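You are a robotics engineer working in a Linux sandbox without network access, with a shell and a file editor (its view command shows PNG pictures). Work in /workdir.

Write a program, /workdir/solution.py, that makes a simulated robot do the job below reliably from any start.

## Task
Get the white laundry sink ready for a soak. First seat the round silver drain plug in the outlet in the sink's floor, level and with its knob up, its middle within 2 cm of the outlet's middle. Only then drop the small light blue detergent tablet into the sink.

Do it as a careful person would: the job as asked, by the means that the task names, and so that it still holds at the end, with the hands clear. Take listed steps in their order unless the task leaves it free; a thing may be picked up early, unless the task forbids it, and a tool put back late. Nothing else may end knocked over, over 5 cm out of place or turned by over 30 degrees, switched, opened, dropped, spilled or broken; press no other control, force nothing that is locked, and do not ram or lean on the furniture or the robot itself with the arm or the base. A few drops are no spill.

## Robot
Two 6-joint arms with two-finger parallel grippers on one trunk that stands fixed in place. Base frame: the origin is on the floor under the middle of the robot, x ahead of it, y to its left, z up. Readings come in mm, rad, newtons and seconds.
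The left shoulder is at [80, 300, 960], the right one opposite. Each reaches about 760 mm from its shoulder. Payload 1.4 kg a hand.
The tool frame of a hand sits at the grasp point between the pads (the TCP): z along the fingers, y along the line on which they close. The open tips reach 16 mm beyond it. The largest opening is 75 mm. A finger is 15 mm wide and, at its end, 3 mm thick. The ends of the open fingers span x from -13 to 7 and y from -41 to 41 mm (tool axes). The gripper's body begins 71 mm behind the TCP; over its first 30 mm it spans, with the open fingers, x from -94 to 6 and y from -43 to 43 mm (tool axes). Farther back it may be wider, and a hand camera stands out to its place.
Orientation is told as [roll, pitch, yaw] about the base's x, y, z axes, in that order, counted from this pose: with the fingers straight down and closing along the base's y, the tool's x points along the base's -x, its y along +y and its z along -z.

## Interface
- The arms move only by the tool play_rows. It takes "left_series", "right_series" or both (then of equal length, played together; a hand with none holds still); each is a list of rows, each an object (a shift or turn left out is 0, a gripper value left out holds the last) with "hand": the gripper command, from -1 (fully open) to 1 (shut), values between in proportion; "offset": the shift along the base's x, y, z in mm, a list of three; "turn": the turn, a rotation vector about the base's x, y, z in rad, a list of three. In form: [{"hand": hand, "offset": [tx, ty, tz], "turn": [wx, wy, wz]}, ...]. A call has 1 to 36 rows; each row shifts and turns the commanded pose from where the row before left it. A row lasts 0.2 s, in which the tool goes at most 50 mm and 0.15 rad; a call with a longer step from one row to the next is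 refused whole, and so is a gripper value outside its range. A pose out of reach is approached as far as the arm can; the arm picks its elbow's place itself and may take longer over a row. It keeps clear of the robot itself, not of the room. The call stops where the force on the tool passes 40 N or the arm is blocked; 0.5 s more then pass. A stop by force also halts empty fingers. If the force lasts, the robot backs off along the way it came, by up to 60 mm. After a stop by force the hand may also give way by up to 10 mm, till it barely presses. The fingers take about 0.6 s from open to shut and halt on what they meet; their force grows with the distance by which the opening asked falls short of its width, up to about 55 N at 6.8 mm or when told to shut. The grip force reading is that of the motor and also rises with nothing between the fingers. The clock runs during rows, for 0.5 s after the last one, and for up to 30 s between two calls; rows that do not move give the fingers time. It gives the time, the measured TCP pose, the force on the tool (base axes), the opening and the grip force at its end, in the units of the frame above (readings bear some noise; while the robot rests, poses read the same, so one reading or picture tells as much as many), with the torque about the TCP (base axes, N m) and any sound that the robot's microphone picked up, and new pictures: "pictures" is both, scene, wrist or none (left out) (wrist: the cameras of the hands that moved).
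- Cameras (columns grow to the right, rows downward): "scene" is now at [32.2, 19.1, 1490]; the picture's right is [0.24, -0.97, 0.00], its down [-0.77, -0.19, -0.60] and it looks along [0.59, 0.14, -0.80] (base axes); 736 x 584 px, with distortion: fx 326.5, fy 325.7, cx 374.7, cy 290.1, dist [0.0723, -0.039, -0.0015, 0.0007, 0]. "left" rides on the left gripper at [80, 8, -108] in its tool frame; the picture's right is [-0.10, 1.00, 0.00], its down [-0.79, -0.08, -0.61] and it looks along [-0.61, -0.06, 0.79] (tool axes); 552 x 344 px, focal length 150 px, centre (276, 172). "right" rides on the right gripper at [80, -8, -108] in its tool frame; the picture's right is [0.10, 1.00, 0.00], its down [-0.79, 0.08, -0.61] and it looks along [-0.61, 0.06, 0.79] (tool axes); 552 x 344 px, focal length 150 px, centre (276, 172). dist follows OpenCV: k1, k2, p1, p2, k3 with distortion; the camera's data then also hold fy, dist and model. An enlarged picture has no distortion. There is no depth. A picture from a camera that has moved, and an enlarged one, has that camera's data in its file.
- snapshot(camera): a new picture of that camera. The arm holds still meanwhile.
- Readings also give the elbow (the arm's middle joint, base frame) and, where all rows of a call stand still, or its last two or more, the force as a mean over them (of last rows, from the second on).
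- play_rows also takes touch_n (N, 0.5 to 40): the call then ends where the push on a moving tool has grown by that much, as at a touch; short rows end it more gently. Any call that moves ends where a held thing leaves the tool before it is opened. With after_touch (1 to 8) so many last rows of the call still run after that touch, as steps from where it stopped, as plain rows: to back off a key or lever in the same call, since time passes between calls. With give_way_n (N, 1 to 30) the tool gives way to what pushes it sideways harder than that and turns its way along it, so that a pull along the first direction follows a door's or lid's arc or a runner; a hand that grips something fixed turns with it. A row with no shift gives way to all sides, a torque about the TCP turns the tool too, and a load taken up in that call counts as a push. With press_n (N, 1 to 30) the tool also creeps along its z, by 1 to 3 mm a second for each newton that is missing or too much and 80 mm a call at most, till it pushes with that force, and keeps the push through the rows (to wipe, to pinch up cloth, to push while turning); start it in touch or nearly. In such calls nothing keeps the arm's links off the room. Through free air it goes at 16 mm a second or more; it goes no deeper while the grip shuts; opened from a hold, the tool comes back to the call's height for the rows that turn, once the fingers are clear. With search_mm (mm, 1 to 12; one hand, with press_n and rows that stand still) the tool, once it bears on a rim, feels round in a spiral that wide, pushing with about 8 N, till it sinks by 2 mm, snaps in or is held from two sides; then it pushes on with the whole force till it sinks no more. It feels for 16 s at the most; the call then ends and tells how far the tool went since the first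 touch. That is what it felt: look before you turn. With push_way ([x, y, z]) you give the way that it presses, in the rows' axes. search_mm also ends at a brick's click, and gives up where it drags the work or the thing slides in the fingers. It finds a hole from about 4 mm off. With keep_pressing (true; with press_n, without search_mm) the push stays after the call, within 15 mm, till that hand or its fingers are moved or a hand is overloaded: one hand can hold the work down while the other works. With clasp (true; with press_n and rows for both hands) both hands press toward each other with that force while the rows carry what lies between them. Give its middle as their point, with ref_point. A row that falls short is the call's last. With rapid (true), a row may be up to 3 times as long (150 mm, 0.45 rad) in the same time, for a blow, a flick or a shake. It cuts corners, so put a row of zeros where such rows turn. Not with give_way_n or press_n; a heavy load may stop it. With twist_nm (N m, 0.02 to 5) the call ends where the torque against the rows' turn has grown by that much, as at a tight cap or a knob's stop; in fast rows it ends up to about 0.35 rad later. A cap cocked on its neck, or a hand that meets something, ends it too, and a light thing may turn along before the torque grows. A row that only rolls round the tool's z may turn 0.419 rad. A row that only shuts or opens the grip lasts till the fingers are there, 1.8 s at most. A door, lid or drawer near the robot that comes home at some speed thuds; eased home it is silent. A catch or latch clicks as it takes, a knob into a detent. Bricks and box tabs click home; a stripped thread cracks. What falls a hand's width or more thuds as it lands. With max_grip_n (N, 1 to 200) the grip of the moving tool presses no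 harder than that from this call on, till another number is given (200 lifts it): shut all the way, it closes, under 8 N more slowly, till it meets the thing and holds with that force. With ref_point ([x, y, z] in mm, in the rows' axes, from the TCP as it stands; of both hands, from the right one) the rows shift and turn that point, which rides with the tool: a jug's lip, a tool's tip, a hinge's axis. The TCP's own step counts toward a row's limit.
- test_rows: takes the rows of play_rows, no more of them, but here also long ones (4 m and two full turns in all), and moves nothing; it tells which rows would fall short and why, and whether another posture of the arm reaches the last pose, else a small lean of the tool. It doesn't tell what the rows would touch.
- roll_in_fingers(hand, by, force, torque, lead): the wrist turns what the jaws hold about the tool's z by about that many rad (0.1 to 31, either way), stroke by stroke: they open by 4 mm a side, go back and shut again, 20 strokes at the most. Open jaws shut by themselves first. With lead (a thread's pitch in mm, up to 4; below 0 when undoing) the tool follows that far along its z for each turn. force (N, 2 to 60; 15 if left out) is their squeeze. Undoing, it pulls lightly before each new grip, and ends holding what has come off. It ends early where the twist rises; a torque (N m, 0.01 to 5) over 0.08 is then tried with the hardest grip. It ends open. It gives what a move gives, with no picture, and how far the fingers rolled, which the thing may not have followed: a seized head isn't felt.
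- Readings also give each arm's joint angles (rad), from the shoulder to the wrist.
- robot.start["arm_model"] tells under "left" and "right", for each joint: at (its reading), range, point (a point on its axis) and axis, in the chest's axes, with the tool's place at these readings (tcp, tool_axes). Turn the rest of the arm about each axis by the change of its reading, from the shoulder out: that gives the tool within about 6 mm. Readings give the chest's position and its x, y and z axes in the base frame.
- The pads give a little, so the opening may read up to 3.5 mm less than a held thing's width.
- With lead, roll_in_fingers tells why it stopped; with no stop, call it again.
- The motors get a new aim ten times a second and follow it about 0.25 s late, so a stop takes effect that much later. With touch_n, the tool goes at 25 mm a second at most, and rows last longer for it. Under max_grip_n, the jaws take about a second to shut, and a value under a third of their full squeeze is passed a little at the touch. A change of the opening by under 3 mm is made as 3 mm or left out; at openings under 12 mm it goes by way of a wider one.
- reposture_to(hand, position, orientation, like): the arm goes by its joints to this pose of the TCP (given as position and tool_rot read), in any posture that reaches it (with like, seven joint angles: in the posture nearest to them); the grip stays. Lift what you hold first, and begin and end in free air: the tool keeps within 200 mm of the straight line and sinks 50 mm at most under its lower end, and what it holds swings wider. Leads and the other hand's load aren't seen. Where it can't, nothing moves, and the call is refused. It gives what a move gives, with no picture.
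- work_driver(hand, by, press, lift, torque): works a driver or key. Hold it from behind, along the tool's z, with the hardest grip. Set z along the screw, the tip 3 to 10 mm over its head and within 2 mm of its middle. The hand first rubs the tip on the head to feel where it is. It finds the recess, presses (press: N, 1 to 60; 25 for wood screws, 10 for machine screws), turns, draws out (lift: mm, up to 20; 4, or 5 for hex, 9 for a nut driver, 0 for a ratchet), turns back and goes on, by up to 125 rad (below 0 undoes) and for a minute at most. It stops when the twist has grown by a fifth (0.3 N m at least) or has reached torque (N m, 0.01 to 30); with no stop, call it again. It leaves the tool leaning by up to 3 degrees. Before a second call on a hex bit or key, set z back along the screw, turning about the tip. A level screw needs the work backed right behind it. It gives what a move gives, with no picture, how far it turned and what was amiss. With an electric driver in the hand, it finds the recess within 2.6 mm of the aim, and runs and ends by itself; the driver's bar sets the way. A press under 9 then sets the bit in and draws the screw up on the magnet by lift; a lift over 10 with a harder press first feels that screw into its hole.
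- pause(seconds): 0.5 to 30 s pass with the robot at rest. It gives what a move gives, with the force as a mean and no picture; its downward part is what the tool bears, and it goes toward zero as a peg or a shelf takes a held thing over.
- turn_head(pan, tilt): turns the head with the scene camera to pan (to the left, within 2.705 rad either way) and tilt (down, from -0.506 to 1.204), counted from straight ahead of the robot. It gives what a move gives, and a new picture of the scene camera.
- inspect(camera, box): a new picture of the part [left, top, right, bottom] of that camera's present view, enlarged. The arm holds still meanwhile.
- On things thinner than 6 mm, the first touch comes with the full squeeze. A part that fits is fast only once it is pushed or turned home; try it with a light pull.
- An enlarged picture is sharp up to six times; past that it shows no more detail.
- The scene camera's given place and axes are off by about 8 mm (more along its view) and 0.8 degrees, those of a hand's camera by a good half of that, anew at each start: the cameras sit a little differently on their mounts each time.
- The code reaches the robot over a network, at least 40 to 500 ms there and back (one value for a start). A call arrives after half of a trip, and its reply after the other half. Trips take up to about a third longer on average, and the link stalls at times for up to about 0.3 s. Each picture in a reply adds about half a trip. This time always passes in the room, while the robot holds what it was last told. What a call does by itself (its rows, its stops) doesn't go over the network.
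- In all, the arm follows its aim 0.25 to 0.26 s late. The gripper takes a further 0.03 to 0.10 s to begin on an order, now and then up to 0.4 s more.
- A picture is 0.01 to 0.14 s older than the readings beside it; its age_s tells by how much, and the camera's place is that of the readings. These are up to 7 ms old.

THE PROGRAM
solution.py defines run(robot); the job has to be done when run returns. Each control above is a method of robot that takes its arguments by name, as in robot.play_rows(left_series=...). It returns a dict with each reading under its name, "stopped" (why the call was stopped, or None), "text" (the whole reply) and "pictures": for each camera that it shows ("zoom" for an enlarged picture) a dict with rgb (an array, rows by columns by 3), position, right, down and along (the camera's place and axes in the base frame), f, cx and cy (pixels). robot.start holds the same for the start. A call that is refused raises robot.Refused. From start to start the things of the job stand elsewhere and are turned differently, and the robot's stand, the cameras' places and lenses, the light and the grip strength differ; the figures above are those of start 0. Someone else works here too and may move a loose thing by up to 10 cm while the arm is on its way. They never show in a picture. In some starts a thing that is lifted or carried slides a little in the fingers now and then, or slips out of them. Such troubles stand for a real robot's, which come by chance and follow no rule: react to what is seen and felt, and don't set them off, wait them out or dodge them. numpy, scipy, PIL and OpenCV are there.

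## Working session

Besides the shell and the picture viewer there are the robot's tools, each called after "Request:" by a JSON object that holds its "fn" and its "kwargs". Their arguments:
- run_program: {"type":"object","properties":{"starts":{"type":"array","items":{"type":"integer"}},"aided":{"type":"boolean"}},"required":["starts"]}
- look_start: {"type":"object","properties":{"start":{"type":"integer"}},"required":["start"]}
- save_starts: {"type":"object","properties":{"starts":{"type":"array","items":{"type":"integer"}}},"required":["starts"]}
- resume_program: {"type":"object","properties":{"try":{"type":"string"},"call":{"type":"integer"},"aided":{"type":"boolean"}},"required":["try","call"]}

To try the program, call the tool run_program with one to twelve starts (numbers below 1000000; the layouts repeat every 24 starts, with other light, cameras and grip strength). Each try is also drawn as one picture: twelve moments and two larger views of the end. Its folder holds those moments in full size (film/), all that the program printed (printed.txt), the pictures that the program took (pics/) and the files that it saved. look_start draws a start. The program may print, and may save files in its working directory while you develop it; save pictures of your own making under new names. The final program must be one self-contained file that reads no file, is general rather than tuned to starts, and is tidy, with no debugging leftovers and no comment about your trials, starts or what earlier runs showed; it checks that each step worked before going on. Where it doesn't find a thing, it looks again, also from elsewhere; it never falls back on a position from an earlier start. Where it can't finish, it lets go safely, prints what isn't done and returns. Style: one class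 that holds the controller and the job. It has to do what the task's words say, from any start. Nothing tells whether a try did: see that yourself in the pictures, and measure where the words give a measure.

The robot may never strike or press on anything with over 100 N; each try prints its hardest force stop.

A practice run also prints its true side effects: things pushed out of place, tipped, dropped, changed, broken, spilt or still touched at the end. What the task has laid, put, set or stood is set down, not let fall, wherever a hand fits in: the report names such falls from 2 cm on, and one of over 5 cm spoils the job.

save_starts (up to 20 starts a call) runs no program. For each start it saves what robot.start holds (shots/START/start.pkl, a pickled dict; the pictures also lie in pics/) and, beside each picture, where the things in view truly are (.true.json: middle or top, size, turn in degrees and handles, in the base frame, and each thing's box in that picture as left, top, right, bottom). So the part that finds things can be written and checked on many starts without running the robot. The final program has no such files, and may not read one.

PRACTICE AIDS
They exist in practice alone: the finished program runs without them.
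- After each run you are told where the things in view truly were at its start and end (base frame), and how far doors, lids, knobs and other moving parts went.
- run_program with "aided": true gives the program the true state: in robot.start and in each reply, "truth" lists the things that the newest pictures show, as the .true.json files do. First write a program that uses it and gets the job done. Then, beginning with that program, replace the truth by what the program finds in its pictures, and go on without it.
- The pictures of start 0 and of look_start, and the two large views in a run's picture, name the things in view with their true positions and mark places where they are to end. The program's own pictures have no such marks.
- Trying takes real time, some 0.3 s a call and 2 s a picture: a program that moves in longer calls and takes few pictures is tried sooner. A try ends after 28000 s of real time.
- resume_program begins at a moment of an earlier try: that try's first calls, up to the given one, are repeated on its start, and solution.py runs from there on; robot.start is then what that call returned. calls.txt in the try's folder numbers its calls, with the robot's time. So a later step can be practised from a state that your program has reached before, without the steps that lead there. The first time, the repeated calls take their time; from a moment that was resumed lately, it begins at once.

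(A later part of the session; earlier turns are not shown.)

```bash
cd /workdir && cat tail.py && cat tr.sh && ./tr.sh 013_start10
```

```text
# ======== debug tail
import pickle, time, traceback
_LOG = []; _MOVES = []; _SIGHT = []; _T = {}; _TXT = []
np.set_printoptions(precision=1, suppress=True)
def _say(*a): _TXT.append(' '.join(str(x) for x in a))
class _Rob:
    def __init__(s, r):
        s.r = r; s.Refused = r.Refused; s.start = r.start; s.t = 0; s.truth(r.start)
    def truth(s, rep):
        for t in rep.get('truth') or []:
            if t['name'] == 'bath soap box' and t['centre'][2] < 800: continue
            _T[t['name']] = t
    def __getattr__(s, n):
        def f(**k):
            rep = getattr(s.r, n)(**k); s.truth(rep); s.t = rep.get('t', s.t)
            if n == 'play_rows': _MOVES.append((k, {a: b for a, b in rep.items() if a not in ('pictures', 'truth')}))
            if rep.get('stopped'): _say('   STOP', n, rep['stopped'])
            if 'out of reach' in rep['text']: _say('   OUT OF REACH')
            for l in rep['text'].split('\n'):
                if 'sound' in l.lower() or 'heard' in l.lower(): _say('   SOUND', l)
            return rep
        return f
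def _true(name):
    t = _T.get({'plug': 'plug', 'outlet': 'laundry sink plug hole', 'tablet': 'detergent tablet'}[name])
    if t is None: return np.full(3, np.nan)
    return np.array(t.get('centre', t.get('top')), float) - (13 * UP if name == 'plug' else 0)
def _wrap(owner, name, after):
    g = globals() if owner is None else None
    f = g[name] if owner is None else getattr(owner, name)
    def w(*a, **k):
        t = time.process_time(); out = f(*a, **k); after(out, time.process_time() - t, *a, **k); return out
    if owner is None: g[name] = w
    else: setattr(owner, name, w)
def _ang(axes): return np.degrees([np.arctan2(-axes[0, 1], axes[1, 1]), np.arccos(-axes[2, 2])])
def _fs(o, dt, view, shape, places):
    n = [k for k, v in SHAPES.items() if v is shape] or ['fingers']
    _LOG.append(dict(kind=n[0], view=view, corners=places[::len(places)-1, ::places.shape[1]-1], shape=places.shape, out=o, truth=_true(n[0]) if n[0] != 'fingers' else None))
    _say(f'  fit#{len(_LOG)-1} {n[0]} {o[0]:.3f}', o[1] - _true(n[0]) if n[0] != 'fingers' else '', f'{dt:.1f}s')
def _ft(o, dt, view, places):
    _LOG.append(dict(kind='tablet', view=view, corners=places[::len(places)-1, ::places.shape[1]-1], shape=places.shape, out=o, truth=_true('tablet'), tyaw=_T.get('detergent tablet', {}).get('yaw')))
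    _say(f'  fit#{len(_LOG)-1} tablet', o and (o[0] - _true('tablet'), round((np.degrees(o[1]) - _T.get('detergent tablet', {}).get('yaw', 0) + 90) % 180 - 90)), f'{dt:.1f}s')
_wrap(None, 'fit_shape', _fs); _wrap(None, 'fit_tablet', _ft)
_wrap(None, 'fit_rim', lambda o, dt, v: _say('rim', round(o[0], 2), o[1], round(np.degrees(o[2])), f'{dt:.1f}s'))
_wrap(SoakJob, 'note', lambda o, dt, s, h, n, p: _say('  note', n, h.moves[n], 'err', h.marks[n] - _true(n), 'last', h.marks[n] - s.pose(h)[0] - s.pose(h)[1] @ h.sightings[-1].seen, 'off', np.degrees(h.offsets)))
_wrap(SoakJob, 'note', lambda o, dt, s, h, n, p: _SIGHT.append((h.side, h.sightings[-1], _true(n), h.eye, len(_LOG)-1)))
_wrap(SoakJob, 'calibrate_eye', lambda o, dt, s, h: _say('  eye', h.eye - h.lens.origin))
def _rt(o, dt, s, h, goal, opening):
    m = s.margins(h, *o, opening); i = np.unravel_index(m.argmin(), m.shape)
    _say(f't={s.robot.t:.0f} route', h.side, goal[0], _ang(goal[1]), f'margin {m.min():.0f} at {i[0]} by {i[1]} end {m[-1].min():.0f} by {m[-1].argmin()} len {np.linalg.norm(np.diff(o[0],axis=0),axis=1).sum():.0f} {dt:.1f}s')
_wrap(SoakJob, 'route', _rt)
_wrap(SoakJob, 'follow', lambda o, dt, s, h, places, axes, *a: _say('  moved', o, 'miss', s.pose(h)[0] - places[-1], np.degrees(turn_between(axes[-1], s.pose(h)[1]))))
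_wrap(SoakJob, 'play', lambda o, dt, s, h, rows, **k: _say('  grip', h.opening) if 'hand' in rows[0] and 'offset' not in rows[0] else None)
def _mc(o, dt, s, h):
    _LOG.append(dict(kind='clutter', view=s.view_of(h, *s.tower_shots[-1]), sink=h.sink))
    _say('  clutter', *[b.ravel().round().astype(int).tolist() for b in h.clutter[1:]])
_wrap(SoakJob, 'map_clutter', _mc)
for _n in ('take', 'move_plug', 'plug_needs_relay', 'put_tablet', 'plug_is_seated', 'tablet_is_in_sink', 'survey_tower', 'plug_is_on_outlet'):
    _wrap(SoakJob, _n, lambda o, dt, s, *a, _n=_n: _say('=', _n, o))
def _mg(o, dt, s, h, places, axes, opening, tips=False):
    if len(places) == 1: _say('  final margin', o.min().round(), 'by', o.argmin(), 'slack', (o[0, 29] / 3 + 5).round(1))
_wrap(SoakJob, 'margins', _mg)
def run(robot):
    r = _Rob(robot)
    try:
        SoakJob(r).run()
    except Exception:
        _say(traceback.format_exc()); print(traceback.format_exc()[-600:])
    p = _T.get('plug', {}); _say('plug truth', p)
    print('t', r.t, 'stops', sum('STOP' in l for l in _TXT), 'takes', sum(l.startswith('= take') for l in _TXT))
    open('trace.txt', 'w').write('\n'.join(_TXT) + '\n')
    pickle.dump((_MOVES, _SIGHT, {a: b for a, b in robot.start.items() if a != 'pictures'}), open('moves.pkl', 'wb'))
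    pickle.dump(_LOG, open('log.pkl', 'wb'))
#!/bin/bash
# compact trace
sed -e 's/  */ /g; s/\[ /[/g; s/ [0-9.]*s$//' runs/$1/trace.txt | grep -v "^ eye\|^ clutter\|fingers" | cut -c1-150
rim 0.2 [547.5 140. 550. ] 0
 fit#0 outlet 0.218 [-2.7 -10.1 14. ]
t=1 route left [457.5 170. 885. ] [-0. 8.6] margin 70 at 0 by 28 end 100 by 12 len 142
 moved True miss [-3.5 1.1 1.7] [-0.3 0.3 -0.3]
 fit#2 outlet 0.190 [-21.9 32.6 -16.9]
 fit#3 outlet 0.183 [-25.5 33.2 -11.1]
 note outlet 0 err [-3.9 5.8 -0.2] last [0.1 -0.2 0.2] off [-0. -0.2 -0.5 -4.1 -2.1 0.5]
 fit#4 plug 0.086 [-9.3 9.7 1.6]
 fit#5 plug 0.078 [-0.5 3.1 -11.3]
 note plug 0 err [0.3 -0.7 -0.8] last [-3.1 2.1 5.2] off [-0. -0.3 -0.6 -4.8 -2.8 -0.1]
t=5 route left [474.9 69.7 789.2] [-22.9 17.2] margin 47 at 148 by 15 end 47 by 15 len 141
 moved True miss [0.4 -0.2 1.5] [-0. -0.2 1.1]
 fit#6 outlet 0.218 [-2.5 -4.9 2.1]
 note outlet 0 err [-6. -6.3 -0.9] last [0.2 0.4 -0.2] off [0.1 -0.3 -0.4 -4.4 -3.9 0.4]
 fit#7 plug 0.083 [-6.8 -7.6 -2.4]
 note plug 0 err [-7.7 -8. -1.2] last [-0.5 0.5 1. ] off [0.1 -0.3 -0.4 -4.5 -4. 0.7]
= plug_is_on_outlet False
= plug_needs_relay False
t=11 route left [561.4 146.4 684.2] [-24. 52.5] margin 54 at 6 by 15 end 65 by 10 len 156
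 moved True miss [4.6 -2.5 3.2] [0.5 -0.7 -0.1]
 fit#8 outlet 0.164 [-0. -5.1 -3.6]
 note outlet 0 err [-1.3 -4.2 -1.1] last [-0.9 0.3 0.9] off [0. -0.1 -0.1 -5.2 -3.2 0.6]
t=16 route left [609.1 -0.2 653.9] [-30. 52.5] margin 61 at 0 by 10 end 74 by 19 len 155
 moved True miss [1.4 3.9 -0.1] [0. -0. -0.3]
 fit#9 plug 0.070 [-3. -11.3 -1. ]
 note plug 0 err [-4.9 -10.4 -0.9] last [-0.5 0.6 0.2] off [0. 0. -0.2 -5.5 -3.7 1. ]
t=19 route left [606.9 -4.7 609.5] [-30. 54.] margin 40 at 149 by 15 end 40 by 15 len 45
 moved True miss [0.2 -2.3 -0.9] [0.2 0.5 -0.2]
 fit#10 plug 0.078 [-2.6 -12.3 -1.8]
 note plug 0 err [-4.1 -11.8 -0.9] last [-1.2 1. 0.4] off [0. 0. -0.2 -5.6 -3.8 0.9]
 final margin 9.0 by 29 slack 8.0
 moved True miss [2.5 -2.2 4.2] [-0.3 -0.4 0.1]
 moved True miss [-2.9 1.3 -5.9] [0.1 0.3 -0. ]
 moved True miss [-4.7 2.2 -8. ] [0.2 0.3 0. ]
 moved True miss [-3.4 1.9 -6.8] [0.4 0.8 0.1]
 moved True miss [-2.5 1.1 -2. ] [0.1 0.3 0.1]
 grip 18.8
t=33 route left [607.7 -6. 607.5] [-30. 54.] margin 11 at 0 by 29 end 38 by 15 len 26
 moved True miss [-1.8 1.8 -5.1] [0.1 0.2 0.1]
= take True
t=35 route left [564.7 148.2 607.5] [-30. 54.3] margin 34 at 0 by 15 end 38 by 15 len 158
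 STOP play_rows stopped in row 8 (left hand): the held thing left the tool; the commanded pose is now the measured one
 moved False miss [28.9 -104. 1.9] [-0.4 0.2 0.1]
 grip 44.4
 moved True miss [-0.3 0.7 -6.2] [-0.1 0. 0. ]
= move_plug False
t=44 route left [453.1 173.3 884.1] [-0. 8.6] margin 60 at 96 by 15 end 73 by 33 len 280
 moved True miss [-0.6 -0.6 1.1] [0.4 0.5 -0.3]
 fit#11 plug 0.087 [-13.1 2.9 15.9]
 fit#12 plug 0.077 [-4.2 -4.1 1.3]
 note plug 1 err [-3.6 -4.6 -0.9] last [1. -0.7 -1.9] off [0. 0. -0.1 -5.6 -3.8 1. ]
= plug_is_on_outlet False
= plug_needs_relay False
t=49 route left [600.6 23.3 653.2] [-18. 48.] margin 62 at 52 by 15 end 89 by 27 len 313
 moved True miss [2.3 0.5 11.3] [-1.1 -0.4 0.5]
 fit#13 plug 0.079 [-2.9 -10.4 -1.6]
 note plug 1 err [-3.9 -9.5 -1.2] last [-0.5 0.6 0.5] off [0. 0.1 -0.1 -5.8 -3.9 1.2]
t=55 route left [600.4 19. 607.9] [-24. 48.] margin 44 at 149 by 27 end 44 by 27 len 57
 moved True miss [-0.2 -0.9 0.1] [0.5 -0.1 0.3]
 fit#14 plug 0.077 [-2.1 -10.4 -2.5]
 note plug 1 err [-3. -10.1 -1.5] last [-1. 0.7 0.7] off [0. 0.1 -0.1 -5.8 -3.9 1.2]
 final margin 17.0 by 29 slack 10.8
 moved True miss [2.7 -2.2 3.2] [-0.2 -0.4 -0.4]
 moved True miss [-0.2 0.3 -1.6] [-0.2 -0.3 -0.4]
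 grip 19.2
t=65 route left [601.4 18.4 605.5] [-24. 48.] margin 13 at 0 by 28 end 42 by 27 len 29
 moved True miss [-7.6 4.6 -17.6] [0.4 1. -0.1]
t=67 route left [601.4 18.4 605.5] [-24. 48.] margin 24 at 0 by 27 end 42 by 27 len 20
 moved True miss [-3.2 2.3 -3.4] [0.4 1. -0. ]
= take True
t=69 route left [567.4 145.4 606. ] [-24. 48.4] margin 38 at 0 by 28 end 43 by 27 len 128
 moved True miss [0. -0.9 2. ] [-0. 0.4 0.8]
 moved True miss [6.6 -3.4 13.6] [-0.5 -1.1 -0.1]
 moved True miss [1.5 -0.9 1.2] [-0.1 -0.3 -0.2]
 moved True miss [0.3 0.4 3.6] [-0.1 -0. -0.2]
 grip 44.0
 moved True miss [-5.7 1.8 -14.5] [0.2 0.3 0. ]
 fit#15 plug 0.077 [-0.4 -5.1 -3.8]
 note plug 2 err [-1. -4.8 -3.6] last [-0.3 0.2 0.3] off [0. 0.1 0. -5.8 -3.8 1.1]
= move_plug True
= plug_is_on_outlet True
t=84 route left [400.6 300. 918.4] [-0.6 0.9] margin 33 at 82 by 15 end 47 by 33 len 357
 moved True miss [-0.1 -1.5 0.2] [-0. 0.8 -0.6]
 fit#16 plug 0.091 [-21.6 -13.6 42.8]
= plug_is_seated True
t=90 route right [503.1 -326. 1043.4] [-0. 34.4] margin 79 at 32 by 28 end 101 by 21 len 193
 moved True miss [-2.2 1.9 -6.7] [-0. 1.1 0.1]
 fit#18 tablet (array([45.5, -2.7, -39.6]), 0)
 fit#19 tablet (array([10.9, -2.1, -13.6]), -1)
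 note tablet 0 err [13.4 -2.9 -0.3] last [-2.8 0.1 2.1] off [0. -0.1 -0.2 -1.8 0. -0. ]
t=93 route right [513.1 -226. 989.7] [-20.1 34.4] margin 101 at 0 by 21 end 114 by 27 len 112
 moved True miss [1.4 -3.4 8.9] [0. -1.4 0.2]
 fit#21 tablet (array([15.2, -5.1, -4.7]), -1)
 note tablet 0 err [13.9 -7.3 -0.4] last [-1.4 0.8 1. ] off [-0. -0.1 -0.2 -1.9 -1.1 -0.3]
= survey_tower True
t=97 route right [663. -338.9 952.9] [-37.1 47.5] margin 8 at 149 by 29 end 8 by 29 len 191
 moved True miss [1.3 4.3 4.5] [-0.1 -0.2 0.4]
 fit#23 tablet (array([3. , -4.2, 2.4]), -2)
 note tablet 0 err [5.2 -4.3 -1.2] last [1.5 -1.1 -1.3] off [0. -0.3 -0.1 -1. -0.5 0.5]
t=100 route right [654.4 -335.8 907.1] [-37.6 47.5] margin 5 at 0 by 29 end 33 by 27 len 49
 moved True miss [0.3 -1.9 -9.8] [0.3 0.9 -0.4]
 fit#24 tablet (array([6.6, -6.2, 0.9]), -2)
 note tablet 0 err [4.7 -5.3 -0.1] last [-1.3 1. -0. ] off [-0. 0. 0.1 -1.3 -1. -0.1]
 final margin 15.0 by 15 slack 43.6
 moved True miss [1.1 -1.9 0.7] [-0.4 -0.2 -0.2]
 grip 25.6
t=108 route right [653.9 -336.8 906.2] [-37.6 47.5] margin 4 at 0 by 28 end 31 by 27 len 27
 moved True miss [-1.2 -1. -9.9] [-0.4 0.7 -0.1]
t=110 route right [653.9 -336.8 906.2] [-37.6 47.5] margin 21 at 0 by 28 end 31 by 27 len 10
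 moved True miss [-0.4 0.4 0.2] [0.1 0.3 0.1]
= take True
 fit#25 plug 0.096 [-8.7 -9.9 18.5]
= plug_is_seated True
t=112 route right [507.8 -3. 608.5] [-30. 37.3] margin 26 at 71 by 27 end 42 by 27 len 569
 moved True miss [5.7 -3.1 17.5] [0.2 -1.5 -0.4]
t=122 route right [507.8 -3. 608.5] [-30. 37.3] margin 42 at 149 by 27 end 42 by 27 len 19
 moved True miss [-1.3 0.9 -0.6] [0.2 -0.1 -0.1]
 moved True miss [1.3 2. 0.8] [0. -0.1 -0.1]
 grip 49.6
 moved True miss [-4.1 -2.3 -12.2] [-0.6 0.8 0.1]
= put_tablet True
 fit#26 tablet (array([4.2, 5.3, 0.5]), 0)
 note tablet 1 err [5.3 6.1 -0.1] last [0.7 -0.3 -0.8] off [0. -0.1 -0. -1.2 -0.9 0.2]
t=132 route right [396.9 -300.8 919.9] [0.2 0.4] margin 26 at 77 by 27 end 65 by 33 len 500
 moved True miss [1.4 3.6 6.2] [0.3 0.4 -0.3]
 fit#27 plug 0.091 [-21.6 -13.6 42.8]
= plug_is_seated True
plug truth {'name': 'plug', 'centre': [577.0, 146.0, 565.0], 'size': [68.0, 68.0, 27.0], 'yaw': -168.0, 'tilt': 2, 'foot_top_z': [550.0, 580.0], 'hand
```

```bash
cd /workdir && sed -n 303,480p core.py
```

```text
    """Misfit, middle and yaw of the rounded block of the tablet's size whose lit part has the outline."""
    ways = circles((1, 0, 32))[:, 0, :2].T
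    extent = (outline @ ways).max(0) + .5
    corners = grid([-1, 1], [-1, 1], lit_layers).reshape(-1, 3) * (TABLET_SIZE / 2 - TABLET_ROUNDING)

    def misfit(pose):
        seen = project(view, pose[:3] + corners @ turned(pose[3] * UP).T)
        return ((seen @ ways).max(0) - extent) / pixels_per_mm(view, pose[:3]) + TABLET_ROUNDING

    fits = [least_squares(misfit, np.r_[guess, yaw], x_scale=[1, 1, 1, .05], loss="soft_l1", max_nfev=40)
            for yaw in np.arange(4) * np.pi / 4]
    best = min(fits, key=lambda fit: fit.cost)
    return np.sqrt(np.mean(best.fun ** 2)), best.x[:3], best.x[3]


def fit_tablet(view, places):
    """Middle and yaw of the light blue block that lies among the places, or None."""
    red, green, blue = colours(view)
    blueness = np.log(blue / red)
    blueness -= np.median(blueness[green > .6 * np.median(green)])
    pink = (red > 1.6 * green).astype(np.float32)
    area = (places.min((0, 1)) - 50, places.max((0, 1)) + 50)
    matches = []
    for level in (.08, .13, .2):
        for outline in blobs((blueness > level) & (red < 1.15 * green)):
            middle = outline.mean(0)
            guess = on_level(view, middle[None], places[0, 0, 2])[0]
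            size = cv2.contourArea(outline) / pixels_per_mm(view, guess) ** 2
            on_print = sample(pink, (middle + 1.3 * (outline - middle))[None]).mean() > .5
            if box_distance(guess, area) > 0 or on_print or not 300 < size < 2500:
                continue
            # Where the tablet's sides lie in deep shadow, only its top shows blue.
            for lit_layers, doubt in (([-1, 1], level), ([1], level + .6)):
                misfit, place, yaw = fit_block(view, outline, guess, lit_layers)
                if misfit < 1.2 and np.linalg.norm(place - guess) < .25 * np.linalg.norm(guess - view.origin):
                    matches.append((misfit + doubt, place, yaw))
    return min(matches, key=lambda match: match[0])[1:] if matches else None


class SoakJob:
    """The robot's controller and the job. A pose is (place of the TCP, true tool axes)."""

    def __init__(self, robot):
        self.robot = robot
        self.left, self.right = self.new_hand("left"), self.new_hand("right")
        self.head_view = self.outlet_from_head = None
        self.sink_axes = np.eye(3)
        self.tower_shots = []
        self.done = {"plug": False, "tablet": False}

    def run(self):
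        try:
            self.find_sink()
            self.seat_plug()
            self.drop_tablet()
            self.keep_plug_seated()
            print("The plug is seated and the tablet lies in the sink.")
        except (RuntimeError, self.robot.Refused) as trouble:
            self.let_go()
            steps = {"plug": "seating the plug", "tablet": "dropping the tablet into the sink"}
            undone = [step for name, step in steps.items() if not self.done[name]] or ["clearing the hands"]
            print(f"Stopped, as {trouble}. Not done: {' and '.join(undone)}.")

    # ---- The hands' state

    def new_hand(self, side):
        hand = SimpleNamespace(side=side, offsets=np.zeros(6), mount=SHOULDERS[side], sink=None, taken_at=None,
                               sightings=[], marks={}, moves=Counter(), tablet_yaw=0., eye_known=False, clutter=[])
        self.read(hand, self.robot.start)
        hand.home_joints, hand.home = hand.joints, self.pose(hand)
        hand.lens = as_view(self.robot.start["pictures"][side])
        hand.lens.origin = (hand.lens.origin - hand.home[0]) @ hand.home[1]
        hand.lens.axes = hand.lens.axes @ hand.home[1]
        hand.eye = hand.lens.origin
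        return hand

    @staticmethod
    def read(hand, reply):
        axes = Rotation.from_euler("xyz", [reply[hand.side + "_tool_rot"]]).as_matrix() @ FINGERS_DOWN
        hand.joints = arm_joints(SHOULDERS[hand.side], np.array([reply[hand.side + "_position"]]), axes)[0]
        hand.opening = reply[hand.side + "_opening"]

    @staticmethod
    def pose(hand, joints=None):
        """Where the hand truly is: each joint stands off its motor's reading by an offset."""
        places, axes, _ = arm_links(hand.mount, (hand.joints if joints is None else joints) + hand.offsets)
        return places[0], axes[0]

    @staticmethod
    def mount_for(hand, offsets):
        """The shoulder's place with which the TCP is read rightly at home despite the joints' offsets."""
        return hand.home[0] - arm_links(np.zeros(3), hand.home_joints + offsets)[0][0]

    def in_room(self, hand, offset):
        return hand.sink + np.asarray(offset, float) @ self.sink_axes.T

    def in_sink_frame(self, hand, points):
        return (points - hand.sink) @ self.sink_axes

    # ---- Planning

    def margins(self, hand, places, axes, opening, tips_may_touch=False):
        """For each pose, the room left to every ball of the arm, to full stretch and to the joints' ends."""
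        joints, stretch = arm_joints(SHOULDERS[hand.side], places, axes)
        links, parts = arm_links(SHOULDERS[hand.side], joints)[2], hand_balls(hand.side, opening)
        centres = np.concatenate([np.stack([centre for centre, _ in links], 1),
                                  places[:, None] + parts[:, :3] @ axes.transpose(0, 2, 1)], 1)
        centres = self.in_sink_frame(hand, centres)
        below = np.minimum(centres[..., 2], box_distance(centres, TOWER))
        if tips_may_touch:
            below[:, -2:] += 2 * WANTED_MARGIN
        wall = np.hypot(np.maximum(abs(off_basin_wall(centres)) - 4, 0), np.maximum(centres[..., 2] - RIM_HEIGHT - 5, 0))
        room = np.min([below, wall] + [box_distance(centres, box) for box in [*FIXTURES, *hand.clutter]], 0)
        joints = arm_joints(hand.mount, places, axes)[0] - hand.offsets
        travel_left = np.minimum(joints - JOINT_LOW, JOINT_HIGH - joints)
        read_stretch = (UPPER_ARM + FOREARM) * (1 - np.cos(np.maximum(joints[:, 2] - ELBOW_BEND, 0) / 2))
        return np.c_[room - np.r_[[radius for _, radius in links], parts[:, 3]],
                     3 * (np.minimum(stretch, read_stretch) - 5), 200 * travel_left]

    def grip_worth(self, hand, places, axes, opening):
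        """Rates poses by their least margin, there and on the way down, and by how little the hand has to turn."""
        margin = np.min([self.margins(hand, places + height * UP, axes, opening, True).min(1)
                         for height in (0., *HOVER_HEIGHTS)], 0)
        turn = np.linalg.norm(turn_between(self.pose(hand)[1], axes), axis=1)
        return np.where(margin > LEAST_MARGIN, np.minimum(margin, WANTED_MARGIN) - 6 * turn, -np.inf)

    def route(self, hand, goal, opening):
        """A curve to the goal that keeps off the room; a hand that carries something keeps its tilt."""
        start = self.pose(hand)
        units = np.array([100, 100, 100, .5, .4 if hand.taken_at is None else 0])

        at_ends = self.margins(hand, *curve(start, goal, np.zeros((3, 5)), 2), opening)

        def faults(bends):
            places, axes = curve(start, goal, bends.reshape(3, 5) * units, 36)
            # Next to either end, no part has to keep much more room than it has there.
            allowed = at_ends + .3 * np.linalg.norm(places[:, None] - places[[0, -1]], axis=2)[..., None]
            lack = np.minimum(allowed.min(1), WANTED_MARGIN) - self.margins(hand, places, axes, opening)
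            steps = np.linalg.norm(np.diff(places, axis=0), axis=1)
            return np.r_[np.linalg.norm(np.maximum(lack, 0) ** 2, axis=1) / 15, steps / 6, 5 * bends]

        routes = []
        for rise in (0., 1., 2.5):
            fit = least_squares(faults, np.r_[0, 0, rise, np.zeros(12)], ftol=.003, max_nfev=40)
            places, axes = curve(start, goal, fit.x.reshape(3, 5) * units, 150)
            routes.append((self.margins(hand, places, axes, opening).min(), places, axes))
            if routes[-1][0] > min(at_ends.min(), 20) - 2:
                break
        margin, places, axes = max(routes, key=lambda found: found[0])
        if margin < min(at_ends.min() - 2, LEAST_MARGIN):
            raise RuntimeError(f"the {hand.side} hand has no free way")
        return places, axes

    # ---- Moving

    def play(self, hand, rows, **options):
        reply = self.robot.play_rows(**{hand.side + "_series": rows}, **options)
        self.read(hand, reply)
        return not reply["stopped"]

    def follow(self, hand, places, axes, step, opening=None):
        """Runs along poses, easing in and out. False if it was stopped."""
        turns = np.linalg.norm(turn_between(axes[:-1], axes[1:]), axis=1)
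        lengths = np.r_[0, np.cumsum(np.maximum(np.linalg.norm(np.diff(places, axis=0), axis=1), 330 * turns))]
        count = int(1.5 * lengths[-1] / step) + 2
        picks = np.searchsorted(lengths, lengths[-1] * (1 - np.cos(np.linspace(0, np.pi, count + 1))) / 2)
        picks[-1] = len(lengths) - 1
        joints = arm_joints(hand.mount, places[picks], axes[picks])[0] - hand.offsets
        places, axes, _ = arm_links(SHOULDERS[hand.side], joints)
        rows = [{"offset": shift.tolist(), "turn": turn.tolist()}
                for shift, turn in zip(np.diff(places, axis=0), turn_between(axes[:-1], axes[1:]))] + [{}, {}]
        if opening is not None:
            rows[0]["hand"] = 1 - 2 * opening / FULL_OPENING
        return all(self.play(hand, rows[first:first + 36]) for first in range(0, len(rows), 36))

    def glide(self, hand, goal, step=10.):
        return self.follow(hand, *curve(self.pose(hand), goal, np.zeros((3, 5)), 100), step)
```

```bash
cd /workdir && sed -n 480,650p core.py
```

```text
    def travel(self, hand, goal, opening=None, step=28.):
        return self.follow(hand, *self.route(hand, goal, opening or hand.opening), step, opening)

    def settle(self, hand, goal):
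        """Goes straight to the goal, then takes up what the joints' friction leaves. False if it stays off."""
        for gain, tolerance in ((1, 2.2), (1, 2.4), (1.3, 2.6), (1.5, 3), (1.5, 3.5), (1.5, 4), (1.5, 4.5)):
            place, axes = self.pose(hand)
            aim = place + gain * (goal[0] - place), turned(gain * turn_between(axes, goal[1])) @ axes
            if not self.glide(hand, aim, 7.):
                return False
            if np.linalg.norm((goal[0] - self.pose(hand)[0]) @ goal[1] / [1.3, 2, 1]) < tolerance:
                return True
        return False

    def rise(self, hand, height):
        place, axes = self.pose(hand)
        return self.glide(hand, (place + height * UP, axes))

    def go_to_lookout(self, hand, lookout):
        offset, yaw, tilt = lookout
        return self.travel(hand, (self.in_room(hand, offset), self.sink_axes @ pointing(yaw, tilt)), FULL_OPENING)

    def park(self, hand):
        """Back to where the hand began, but well off the open door."""
        offset = self.in_sink_frame(hand, hand.home[0])
        offset[1:] = np.maximum(offset[1:], [-480, RIM_HEIGHT + 70])
        for _ in range(3):
            if self.travel(hand, (self.in_room(hand, offset), hand.home[1])):
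                return
        raise RuntimeError(f"the {hand.side} hand cannot get back")

    @staticmethod
    def holds(hand, name):
        return GRIPS[name].narrowest < hand.opening < GRIPS[name].widest

    def take(self, hand, name, choose_grip):
        """Comes down on a thing, looking again at each step, then grips and lifts it. False if a step fails."""
        for height in HOVER_HEIGHTS:
            axes, opening = choose_grip()
            if axes is None:
                return False
            above = grip_place(name, hand.marks[name], axes) + height * UP
            if not (self.travel(hand, (above, axes), opening) and self.spot(hand, name)):
                return False
        place = grip_place(name, hand.marks[name], axes)
        if np.linalg.norm((place - above)[:2]) > 12 or self.margins(hand, place[None], axes[None], opening, True).min() < 0:
            return False
        if self.settle(hand, (place, axes)):
            self.play(hand, [{"hand": 1}, {}, {}], max_grip_n=GRIPS[name].force)
            hand.moves[name] += 1
            if self.holds(hand, name):
                hand.taken_at = self.pose(hand)
                return self.carry(hand, name, (place + CARRY_HEIGHT * UP, axes), 8.)
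        self.release(hand, opening)
        return False

    def carry(self, hand, name, goal, step):
        """Takes the held thing to the goal. False, with the hand open and raised, if it was lost."""
        for tolerance in (8, 12, 16, 30):
            arrived = self.travel(hand, goal, step=step)
            if not arrived:
                self.read(hand, self.robot.pause(seconds=1))
            if not self.holds(hand, name):
                self.release(hand, KNOB_OPENING)
                return False
            if arrived and np.linalg.norm(goal[0] - self.pose(hand)[0]) < tolerance:
                return True
        raise RuntimeError(f"the {hand.side} hand is blocked")

    def release(self, hand, opening):
        self.play(hand, [{"hand": 1 - 2 * opening / FULL_OPENING}, {}])
        hand.taken_at = None
        self.rise(hand, HOVER_HEIGHTS[0])

    def let_go(self):
        """Puts what a hand holds back where it was taken, and clears the hands."""
        for hand in (self.left, self.right):
            try:
                if hand.taken_at is not None:
                    place, axes = hand.taken_at
                    if self.travel(hand, (place + CARRY_HEIGHT * UP, axes)):
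                        self.glide(hand, (place, axes))
                        self.release(hand, hand.opening + 25)
                if hand.sink is not None:
                    self.park(hand)
            except (RuntimeError, self.robot.Refused) as trouble:
                print(f"The {hand.side} hand stays where it is, as {trouble}.")

    # ---- Looking

    def enlarge(self, camera, view, points):
        """An enlarged picture of the points, or None if their middle is out of the camera's view."""
        pixels, size = project(view, points.reshape(-1, 3)), np.array(view.rgb.shape[1::-1])
        low, high = np.clip(pixels.min(0), 0, size), np.clip(pixels.max(0), 0, size)
        if np.prod(high - low) < .3 * np.prod(np.ptp(pixels, axis=0)):
            return None
        half = size / 2 * np.clip(((high - low) / size).max(), 1 / 6, 1)
        middle = np.clip((low + high) / 2, half, size - half)
        box = np.round(np.r_[middle - half, middle + half]).astype(int).tolist()
        return as_view(self.robot.inspect(camera=camera, box=box)["pictures"]["zoom"])

    def shoot(self, hand, points):
        """A picture of the points by the hand's camera, with the joints' angles at that moment, or None."""
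        picture = self.enlarge(hand.side, self.view_of(hand, hand.lens, hand.joints), points)
        if picture is None:
            return None
        axes = Rotation.from_matrix([picture.axes.T @ hand.lens.axes]).as_matrix()
        hand.joints = arm_joints(SHOULDERS[hand.side], picture.origin - axes @ hand.lens.origin, axes)[0]
        return picture, hand.joints

    def view_of(self, hand, picture, joints):
        """The picture with the camera's pose as it is best known now."""
        place, axes = self.pose(hand, joints)
        return SimpleNamespace(rgb=picture.rgb, focal=picture.focal, centre=picture.centre,
                               origin=place + axes @ hand.eye, axes=hand.lens.axes @ axes.T)

    def calibrate_eye(self, hand):
        """Finds where the camera truly sits on the hand from where it sees the open fingers."""
        if hand.eye_known or hand.opening < FULL_OPENING - 1:
            return
        shifts = grid(*[np.arange(-16, 17)] * 2) @ np.array([[.8, 0, .6], [0, 1, 0]])
        place, axes = self.pose(hand)
        view = self.view_of(hand, *self.shoot(hand, place + (shifts[::32, ::32, None] + FINGER_EDGES[:, 0]) @ axes.T))
        place, axes = self.pose(hand)
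        score, found = fit_shape(view, (FINGER_EDGES @ axes.T, np.zeros((1, 3)), 0), place + shifts @ axes.T)
        if score > .09:
            hand.eye, hand.eye_known = hand.eye - (found - place) @ axes, True

    def detect(self, hand, name, places):
        """Where among the places the hand's camera sees the thing, or None."""
        shot = self.shoot(hand, places[::len(places) - 1, ::places.shape[1] - 1, None] + circles((36, 12, 8))[:, 0])
        if shot is None:
            return None
        view = self.view_of(hand, *shot)
        if name == "tablet":
            place, hand.tablet_yaw = fit_tablet(view, places) or (None, hand.tablet_yaw)
            return place
        score, place = fit_shape(view, SHAPES[name], places)
        return place if score > LEAST_SCORE else None

    def spot(self, hand, name, reach=24):
        """Looks closely where the thing is thought to be and notes its place. False if it is not there."""
        place = self.detect(hand, name, patch(hand.marks[name], reach, reach))
        if place is not None:
            self.note(hand, name, place)
        return place is not None

    def search(self, hand, name, places):
        """Looks over a wide area and confirms a find by a close look."""
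        place = self.detect(hand, name, places)
        if place is not None:
            hand.marks[name] = place
        return place is not None and self.spot(hand, name)

    @staticmethod
    def looks_at(hand, name):
        return sum(sighting.label[0] == name for sighting in hand.sightings)

    def note(self, hand, name, place):
        """Adds a sighting and adjusts the joints' offsets to it. A loose thing that disagrees has been moved."""
        tcp, axes = self.pose(hand)
        on_tower = self.in_sink_frame(hand, place)[2] > RIM_HEIGHT / 2
        sighting = SimpleNamespace(
            label=(name, hand.moves[name]), joints=hand.joints[0], seen=(place - tcp) @ axes, guess=place,
            height=FLOOR_HEIGHT + on_tower * TOWER[1, 2] + (name == "tablet") * TABLET_SIZE[2] / 2)
        hand.sightings.append(sighting)
        offsets, marks, misfit = self.adjust(hand)
        if misfit > 4.5 and name != "outlet":
            hand.moves[name] += 1
            sighting.label = (name, hand.moves[name])
```

```bash
cd /workdir && ./tr.sh 013_start0; ls runs/013_start10; cat runs/013_start10/printed.txt; grep clutter runs/013_start10/trace.txt
```

```text
rim 0.31 [547.5 195. 550. ] 0
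 fit#0 outlet 0.212 [-1. -8.2 -4.3]
t=1 route left [457.5 225. 885. ] [-0. 8.6] margin 81 at 0 by 27 end 99 by 12 len 97
 moved True miss [-0.9 0.7 1.9] [-0.3 0.2 -0.3]
 fit#2 outlet 0.199 [4.7 -4.2 -0. ]
 fit#3 outlet 0.206 [3.7 -4. 2. ]
 note outlet 0 err [-1.1 -6.8 0.1] last [0.1 -0. -0.2] off [-0. 0. 0.1 0.6 -0.6 0.1]
 fit#4 plug 0.084 [-0.6 -2.6 -13.1]
 fit#5 plug 0.100 [-3.3 -0.5 -0.3]
 note plug 0 err [-3.3 -0.6 0. ] last [-0.1 0.1 0.3] off [-0. 0. 0.1 0.6 -0.6 0.1]
t=5 route left [473.9 113. 790. ] [-22.9 17.2] margin 47 at 149 by 15 end 47 by 15 len 150
 moved True miss [0.6 2.5 1.4] [0.2 0.1 1. ]
 fit#6 outlet 0.207 [5.2 -7.4 1. ]
 note outlet 0 err [0.6 -9.8 0.1] last [-0.7 0. 0.8] off [-0. 0.1 0.1 0.2 -1.3 -1.3]
 fit#7 plug 0.102 [-0.1 -6.1 -0.6]
 note plug 0 err [-0.4 -6.5 0. ] last [-0.3 0. 0.6] off [-0. 0.1 0.1 0.2 -1.3 -1.5]
= plug_is_on_outlet False
= plug_needs_relay False
t=11 route left [573.5 190.7 685.2] [-18. 18.] margin 44 at 0 by 15 end 88 by 10 len 165
 moved True miss [2.9 -5.4 2.1] [0.1 -1.1 -0.4]
 fit#8 outlet 0.192 [1.3 -2. 0.4]
 note outlet 0 err [-1. 0.8 -0.8] last [-0.2 -0.4 -0.2] off [-0.1 0.2 0.5 0.5 -0. -2.7]
t=15 route left [459.3 157.6 654.5] [-36. 18.] margin 36 at 149 by 15 end 36 by 15 len 124
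 moved True miss [-6.4 6.1 -11.9] [1. 1.5 0.4]
 fit#9 plug 0.077 [-2.7 -1.4 -0. ]
 note plug 0 err [-2.6 -2.1 -0.4] last [0.1 0.1 -0.2] off [-0.1 0.2 0.3 0.7 -0.4 -2.7]
t=18 route left [458.8 155.1 609.9] [-36. 16.5] margin 32 at 0 by 15 end 35 by 15 len 34
 moved True miss [4.5 -1.7 9.4] [-0.5 -0.8 -0.3]
 fit#10 plug 0.079 [-5. 0.6 1.3]
 note plug 0 err [-3.3 -0. -0.3] last [1.1 -1.1 -1.2] off [-0.1 0.1 0.2 1. -0.2 -2.7]
 final margin 33.0 by 15 slack 114.5
 moved True miss [-0.3 -1.8 0.9] [0.1 -0. -0.2]
 grip 19.6
t=26 route left [458.1 157.2 607.9] [-36. 16.5] margin 13 at 0 by 27 end 35 by 15 len 27
 moved True miss [-7.2 3. -10.4] [0.5 0.8 0.2]
t=28 route left [458.1 157.2 607.9] [-36. 16.5] margin 28 at 0 by 15 end 35 by 15 len 13
 moved True miss [-2.9 1.2 -1.4] [0.3 0.6 -0.2]
= take True
t=30 route left [571.4 201.2 607.6] [-36. 16.8] margin 33 at 0 by 15 end 40 by 27 len 124
 STOP play_rows stopped in row 8 (left hand): the held thing left the tool; the commanded pose is now the measured one
 moved False miss [-46.8 -27.4 13.3] [-0.2 -1.3 -0.1]
 grip 44.2
 moved True miss [-1.3 0.6 -8.3] [0.2 0.5 0. ]
= move_plug False
t=39 route left [453. 230. 884.7] [-0. 8.6] margin 65 at 78 by 15 end 99 by 12 len 217
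 moved True miss [-0.3 -1.8 0.1] [-0.2 0.6 -0.6]
 fit#11 plug 0.079 [1.3 2.8 -6.7]
 fit#12 plug 0.074 [1. 2.6 -6.7]
 note plug 1 err [-0.3 1.9 -1. ] last [-1.7 0.8 5.3] off [-0.1 0.2 0.2 0.9 -0.4 -2.7]
= plug_is_on_outlet False
= plug_needs_relay False
t=43 route left [500.9 166.9 654.3] [-0. 15.] margin 46 at 76 by 15 end 56 by 15 len 243
 moved True miss [3.7 2.4 13.9] [-0.2 -1.3 0.6]
 fit#13 plug 0.066 [-0.4 -1.3 -3.8]
 note plug 1 err [-1.4 -0.8 -1.9] last [-0.8 0.4 1.9] off [-0.1 0.1 0.3 0.9 -0.5 -2.5]
t=48 route left [499.6 164.2 608.3] [-0. 16.5] margin 43 at 149 by 27 end 43 by 27 len 60
 moved True miss [-1.9 1.1 0. ] [0.1 0.7 0.3]
 fit#14 plug 0.079 [-0.1 -1.2 -3.2]
 note plug 1 err [-0.7 -1.1 -2.1] last [-0.7 0.2 0.9] off [-0.1 0.1 0.3 0.9 -0.5 -2.6]
 final margin 34.0 by 25 slack 78.0
 moved True miss [-0.9 -0. -1.2] [0.2 -0.1 -0.1]
 grip 19.5
t=56 route left [500.3 163.9 606.1] [-0. 16.5] margin 11 at 0 by 27 end 41 by 27 len 30
 moved True miss [-7.7 2.9 -11.9] [0.6 1. -0.2]
t=59 route left [500.3 163.9 606.1] [-0. 16.5] margin 29 at 0 by 27 end 41 by 27 len 14
 moved True miss [-1.6 -0.3 -0.2] [0. 0.2 -0.3]
= take True
t=61 route left [571.4 198.6 606.9] [-0. 17.] margin 40 at 0 by 27 end 41 by 27 len 81
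 moved True miss [7.8 -5.2 11.3] [-0.2 -1.5 0.2]
t=64 route left [571.4 198.6 606.9] [-0. 17.] margin 41 at 149 by 27 end 41 by 27 len 15
 moved True miss [3.3 -0.6 3.6] [-0.2 -0.2 -0.1]
 moved True miss [-4.3 1.4 4.6] [0.1 1.3 -0. ]
 moved True miss [-4.2 0.9 4.3] [0.2 1.6 -0.1]
 moved True miss [-5.1 1.2 5.1] [0.3 1.8 -0.1]
 moved True miss [-5.4 0.9 5.4] [0.4 2. -0.1]
 moved True miss [-3.5 1.1 1.7] [0.3 1. -0.1]
 moved True miss [2.1 0.2 3.2] [0.3 -0.2 -0. ]
 grip 43.8
 moved True miss [-12.9 2.2 -28. ] [0.3 1.2 0.1]
 fit#15 plug 0.093 [1.7 -1.4 -1.8]
 note plug 2 err [1.6 -1.4 -1.4] last [-0.2 0. 0.3] off [-0.1 0.1 0.3 0.9 -0.5 -2.6]
= move_plug True
= plug_is_on_outlet False
t=82 route left [453.7 228.8 883.6] [-0. 8.6] margin 48 at 0 by 28 end 99 by 12 len 302
 moved True miss [2.7 -2.1 1.1] [-0.3 0.1 0.2]
 fit#16 plug 0.091 [-1.1 -0. -1.3]
 fit#17 plug 0.088 [-0. -0.5 -3.2]
 note plug 2 err [0.5 -1.5 -1.5] last [0. 0.1 1.3] off [-0. 0.1 0.2 0.7 -0.6 -2.5]
= plug_is_on_outlet False
= plug_needs_relay False
t=87 route left [558.5 196.5 653.7] [-0. 16.5] margin 64 at 71 by 12 end 88 by 27 len 254
 moved True miss [0.1 2.9 11.9] [-0.4 -0.5 -0. ]
 fit#18 plug 0.096 [0.4 -2.4 -2.9]
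 note plug 2 err [0.5 -1.9 -1.7] last [-0. 0.3 1.2] off [-0.1 0.1 0.2 0.8 -0.5 -2.5]
t=93 route left [558.5 196.1 608.5] [-0. 16.5] margin 43 at 149 by 27 end 43 by 27 len 57
 moved True miss [1.2 -0.9 1.6] [0.1 -0.4 0.2]
 fit#19 plug 0.091 [0.3 -2.5 -2.4]
 note plug 2 err [0.7 -2.2 -1.9] last [0.2 0.4 0.5] off [-0.1 0.1 0.2 0.8 -0.6 -2.6]
 final margin 34.0 by 25 slack 32.2
 moved True miss [2.5 -1. -0.4] [-0. -0.2 0. ]
 grip 19.2
t=101 route left [558.7 195.8 606.3] [-0. 16.5] margin 12 at 0 by 27 end 41 by 27 len 29
 moved True miss [-10. 2.4 -14.5] [0.5 1.3 0. ]
t=103 route left [558.7 195.8 606.3] [-0. 16.5] margin 26 at 0 by 27 end 41 by 27 len 18
 moved True miss [-1.2 -0.6 -0.7] [-0.1 0.6 -0.2]
= take True
t=105 route left [572.2 198.3 606.8] [-0. 16.7] margin 40 at 0 by 28 end 41 by 27 len 15
 moved True miss [9.6 -4.6 15.1] [-0.5 -1.8 0. ]
t=107 route left [572.2 198.3 606.8] [-0. 16.7] margin 41 at 149 by 27 end 41 by 27 len 18
 moved True miss [0.2 0. 1.1] [-0.1 -0.1 0.1]
 moved True miss [-0.6 0.9 -2.5] [0.2 0.3 -0.3]
 moved True miss [-1.4 0.5 -4. ] [0.1 0.3 -0.1]
 moved True miss [-5.1 1.5 -7.2] [0.1 0.8 0. ]
 moved True miss [-3.6 1.1 -3.3] [0. 0.6 -0.1]
 moved True miss [8.2 -1.8 15.6] [-0.1 -1.2 0.1]
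 grip 44.2
 moved True miss [-4.8 0.8 -14.2] [0.1 0.7 -0.1]
 fit#20 plug 0.071 [0.7 -0.8 -0.2]
 note plug 3 err [1. -0.7 -1.1] last [0.5 -0. -0.8] off [-0.1 0.1 0.2 0.8 -0.5 -2.5]
= move_plug True
= plug_is_on_outlet False
t=123 route left [454. 228.5 883.9] [-0. 8.6] margin 59 at 75 by 12 end 99 by 12 len 264
 moved True miss [1.4 0.8 3. ] [0.4 0.2 0.1]
 fit#21 plug 0.096 [0.9 -1.7 -5.6]
 fit#22 plug 0.079 [0.6 -1.1 -5.3]
 note plug 3 err [-0. -1.4 -1.4] last [-1.1 0.5 3.6] off [-0. 0.1 0.1 0.7 -0.6 -2.5]
= plug_is_on_outlet True
t=127 route left [398.4 301.5 918.6] [-0.2 0.4] margin 77 at 149 by 33 end 77 by 33 len 98
 moved True miss [2.3 -1.6 1.5] [-0.1 -0.1 0.1]
t=131 route right [504. -272.8 1043.6] [-0. 34.4] margin 71 at 0 by 21 end 101 by 21 len 193
 moved True miss [-2.6 -1.1 -6. ] [0.1 1.1 0.1]
 fit#24 tablet (array([15.2, 5.3, 1.1]), -2)
 fit#25 tablet (array([15.3, 5.2, 0.6]), -3)
 note tablet 0 err [15.2 5.2 0. ] last [0.1 0. -0.1] off [0. 0. 0. 0.1 -0. -0. ]
t=135 route right [514. -172.8 990. ] [-20.1 34.4] margin 99 at 0 by 21 end 114 by 27 len 112
 moved True miss [2.8 1. 8.4] [0. -1.2 0.2]
 fit#27 tablet (array([8.9, 3.9, -2.5]), -5)
 note tablet 0 err [11.9 -1.9 -0.8] last [1.6 -0.7 -1. ] off [0. -0.1 -0. 0.3 -1.9 -1.2]
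= survey_tower True
t=138 route right [589. -214.1 954.3] [38.8 30. ] margin 36 at 149 by 29 end 36 by 29 len 95
 moved True miss [2.2 1.6 1.9] [-0.7 -1. -0.7]
 fit#29 tablet (array([6.5, 2.5, -4.5]), -2)
 note tablet 0 err [5.3 1.8 -1.5] last [-1.3 -1.6 2.7] off [0. -0.3 0.1 0.8 -0.2 -3.4]
t=144 route right [582.6 -210.6 908.6] [42. 30.] margin 33 at 149 by 27 end 33 by 27 len 49
 moved True miss [0.3 -1.4 -10.1] [-0.1 1.7 -0.1]
 fit#30 tablet (array([6.2, 5.5, -2.8]), 0)
 note tablet 0 err [3.9 4. -1.6] last [-1.2 -1.7 1.2] off [-0. -0.3 -0. 1.1 0.4 -2.6]
 final margin 25.0 by 25 slack 51.1
 moved True miss [-0.8 0.4 1.8] [0.7 0.3 0.1]
 grip 25.6
t=151 route right [581.2 -208.4 906.6] [42. 30.] margin 5 at 0 by 27 end 31 by 27 len 26
 moved True miss [-0.1 0.3 0.2] [0. -0.2 0.3]
= take True
 fit#31 plug 0.081 [-4.7 -9. 2. ]
= plug_is_seated True
t=153 route right [479.6 74.7 604.6] [30. 30.2] margin 26 at 51 by 27 end 31 by 15 len 494
 moved True miss [0.4 -1.2 6.7] [-0.5 0. 0.2]
 moved True miss [1.4 1.5 1.8] [0. -0.3 -0.2]
 grip 49.5
 moved True miss [-2.6 -3.9 -13.5] [-0.3 0.3 0.1]
= put_tablet True
 fit#32 tablet (array([15.5, 23. , -10.9]), -1)
 note tablet 1 err [10.9 22. -2.2] last [-5.5 -3.7 6.3] off [0. -0.4 0.1 0.4 0.4 -3.3]
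t=171 route right [397.6 -282.8 917.8] [0.4 0.4] margin 26 at 75 by 27 end 73 by 33 len 537
 moved True miss [2.9 5. 5.5] [0.5 -0.2 -0.2]
 fit#33 plug 0.084 [-5.4 -9.3 2.7]
= plug_is_seated True
plug truth {'name': 'plug', 'centre': [580.0, 197.0, 563.0], 'size': [68.0, 68.0, 27.0], 'yaw': 146.0, 'tilt': 0, 'foot_top_z': [550.0, 577.0], 'handl
calls.txt
film
film.png
log.pkl
moves.pkl
pics
printed.txt
solution.py
trace.txt
solution.py:85: RuntimeWarning: invalid value encountered in arccos
  depth = np.interp(np.arccos(-axes[..., 2:, 2]), [.8, .95], GRIPS[name].depths)
The plug is seated and the tablet lies in the sink.
t 139.0 stops 1 takes 3
  clutter [-5, -736, 310, 84, -615, 342] [198, -516, 310, 385, -386, 570]
  clutter [-3, -746, 310, 88, -620, 342] [198, -522, 310, 383, -393, 570] [-5, -786, 310, 92, -618, 342] [196, -605, 310, 464, -417, 570]
```

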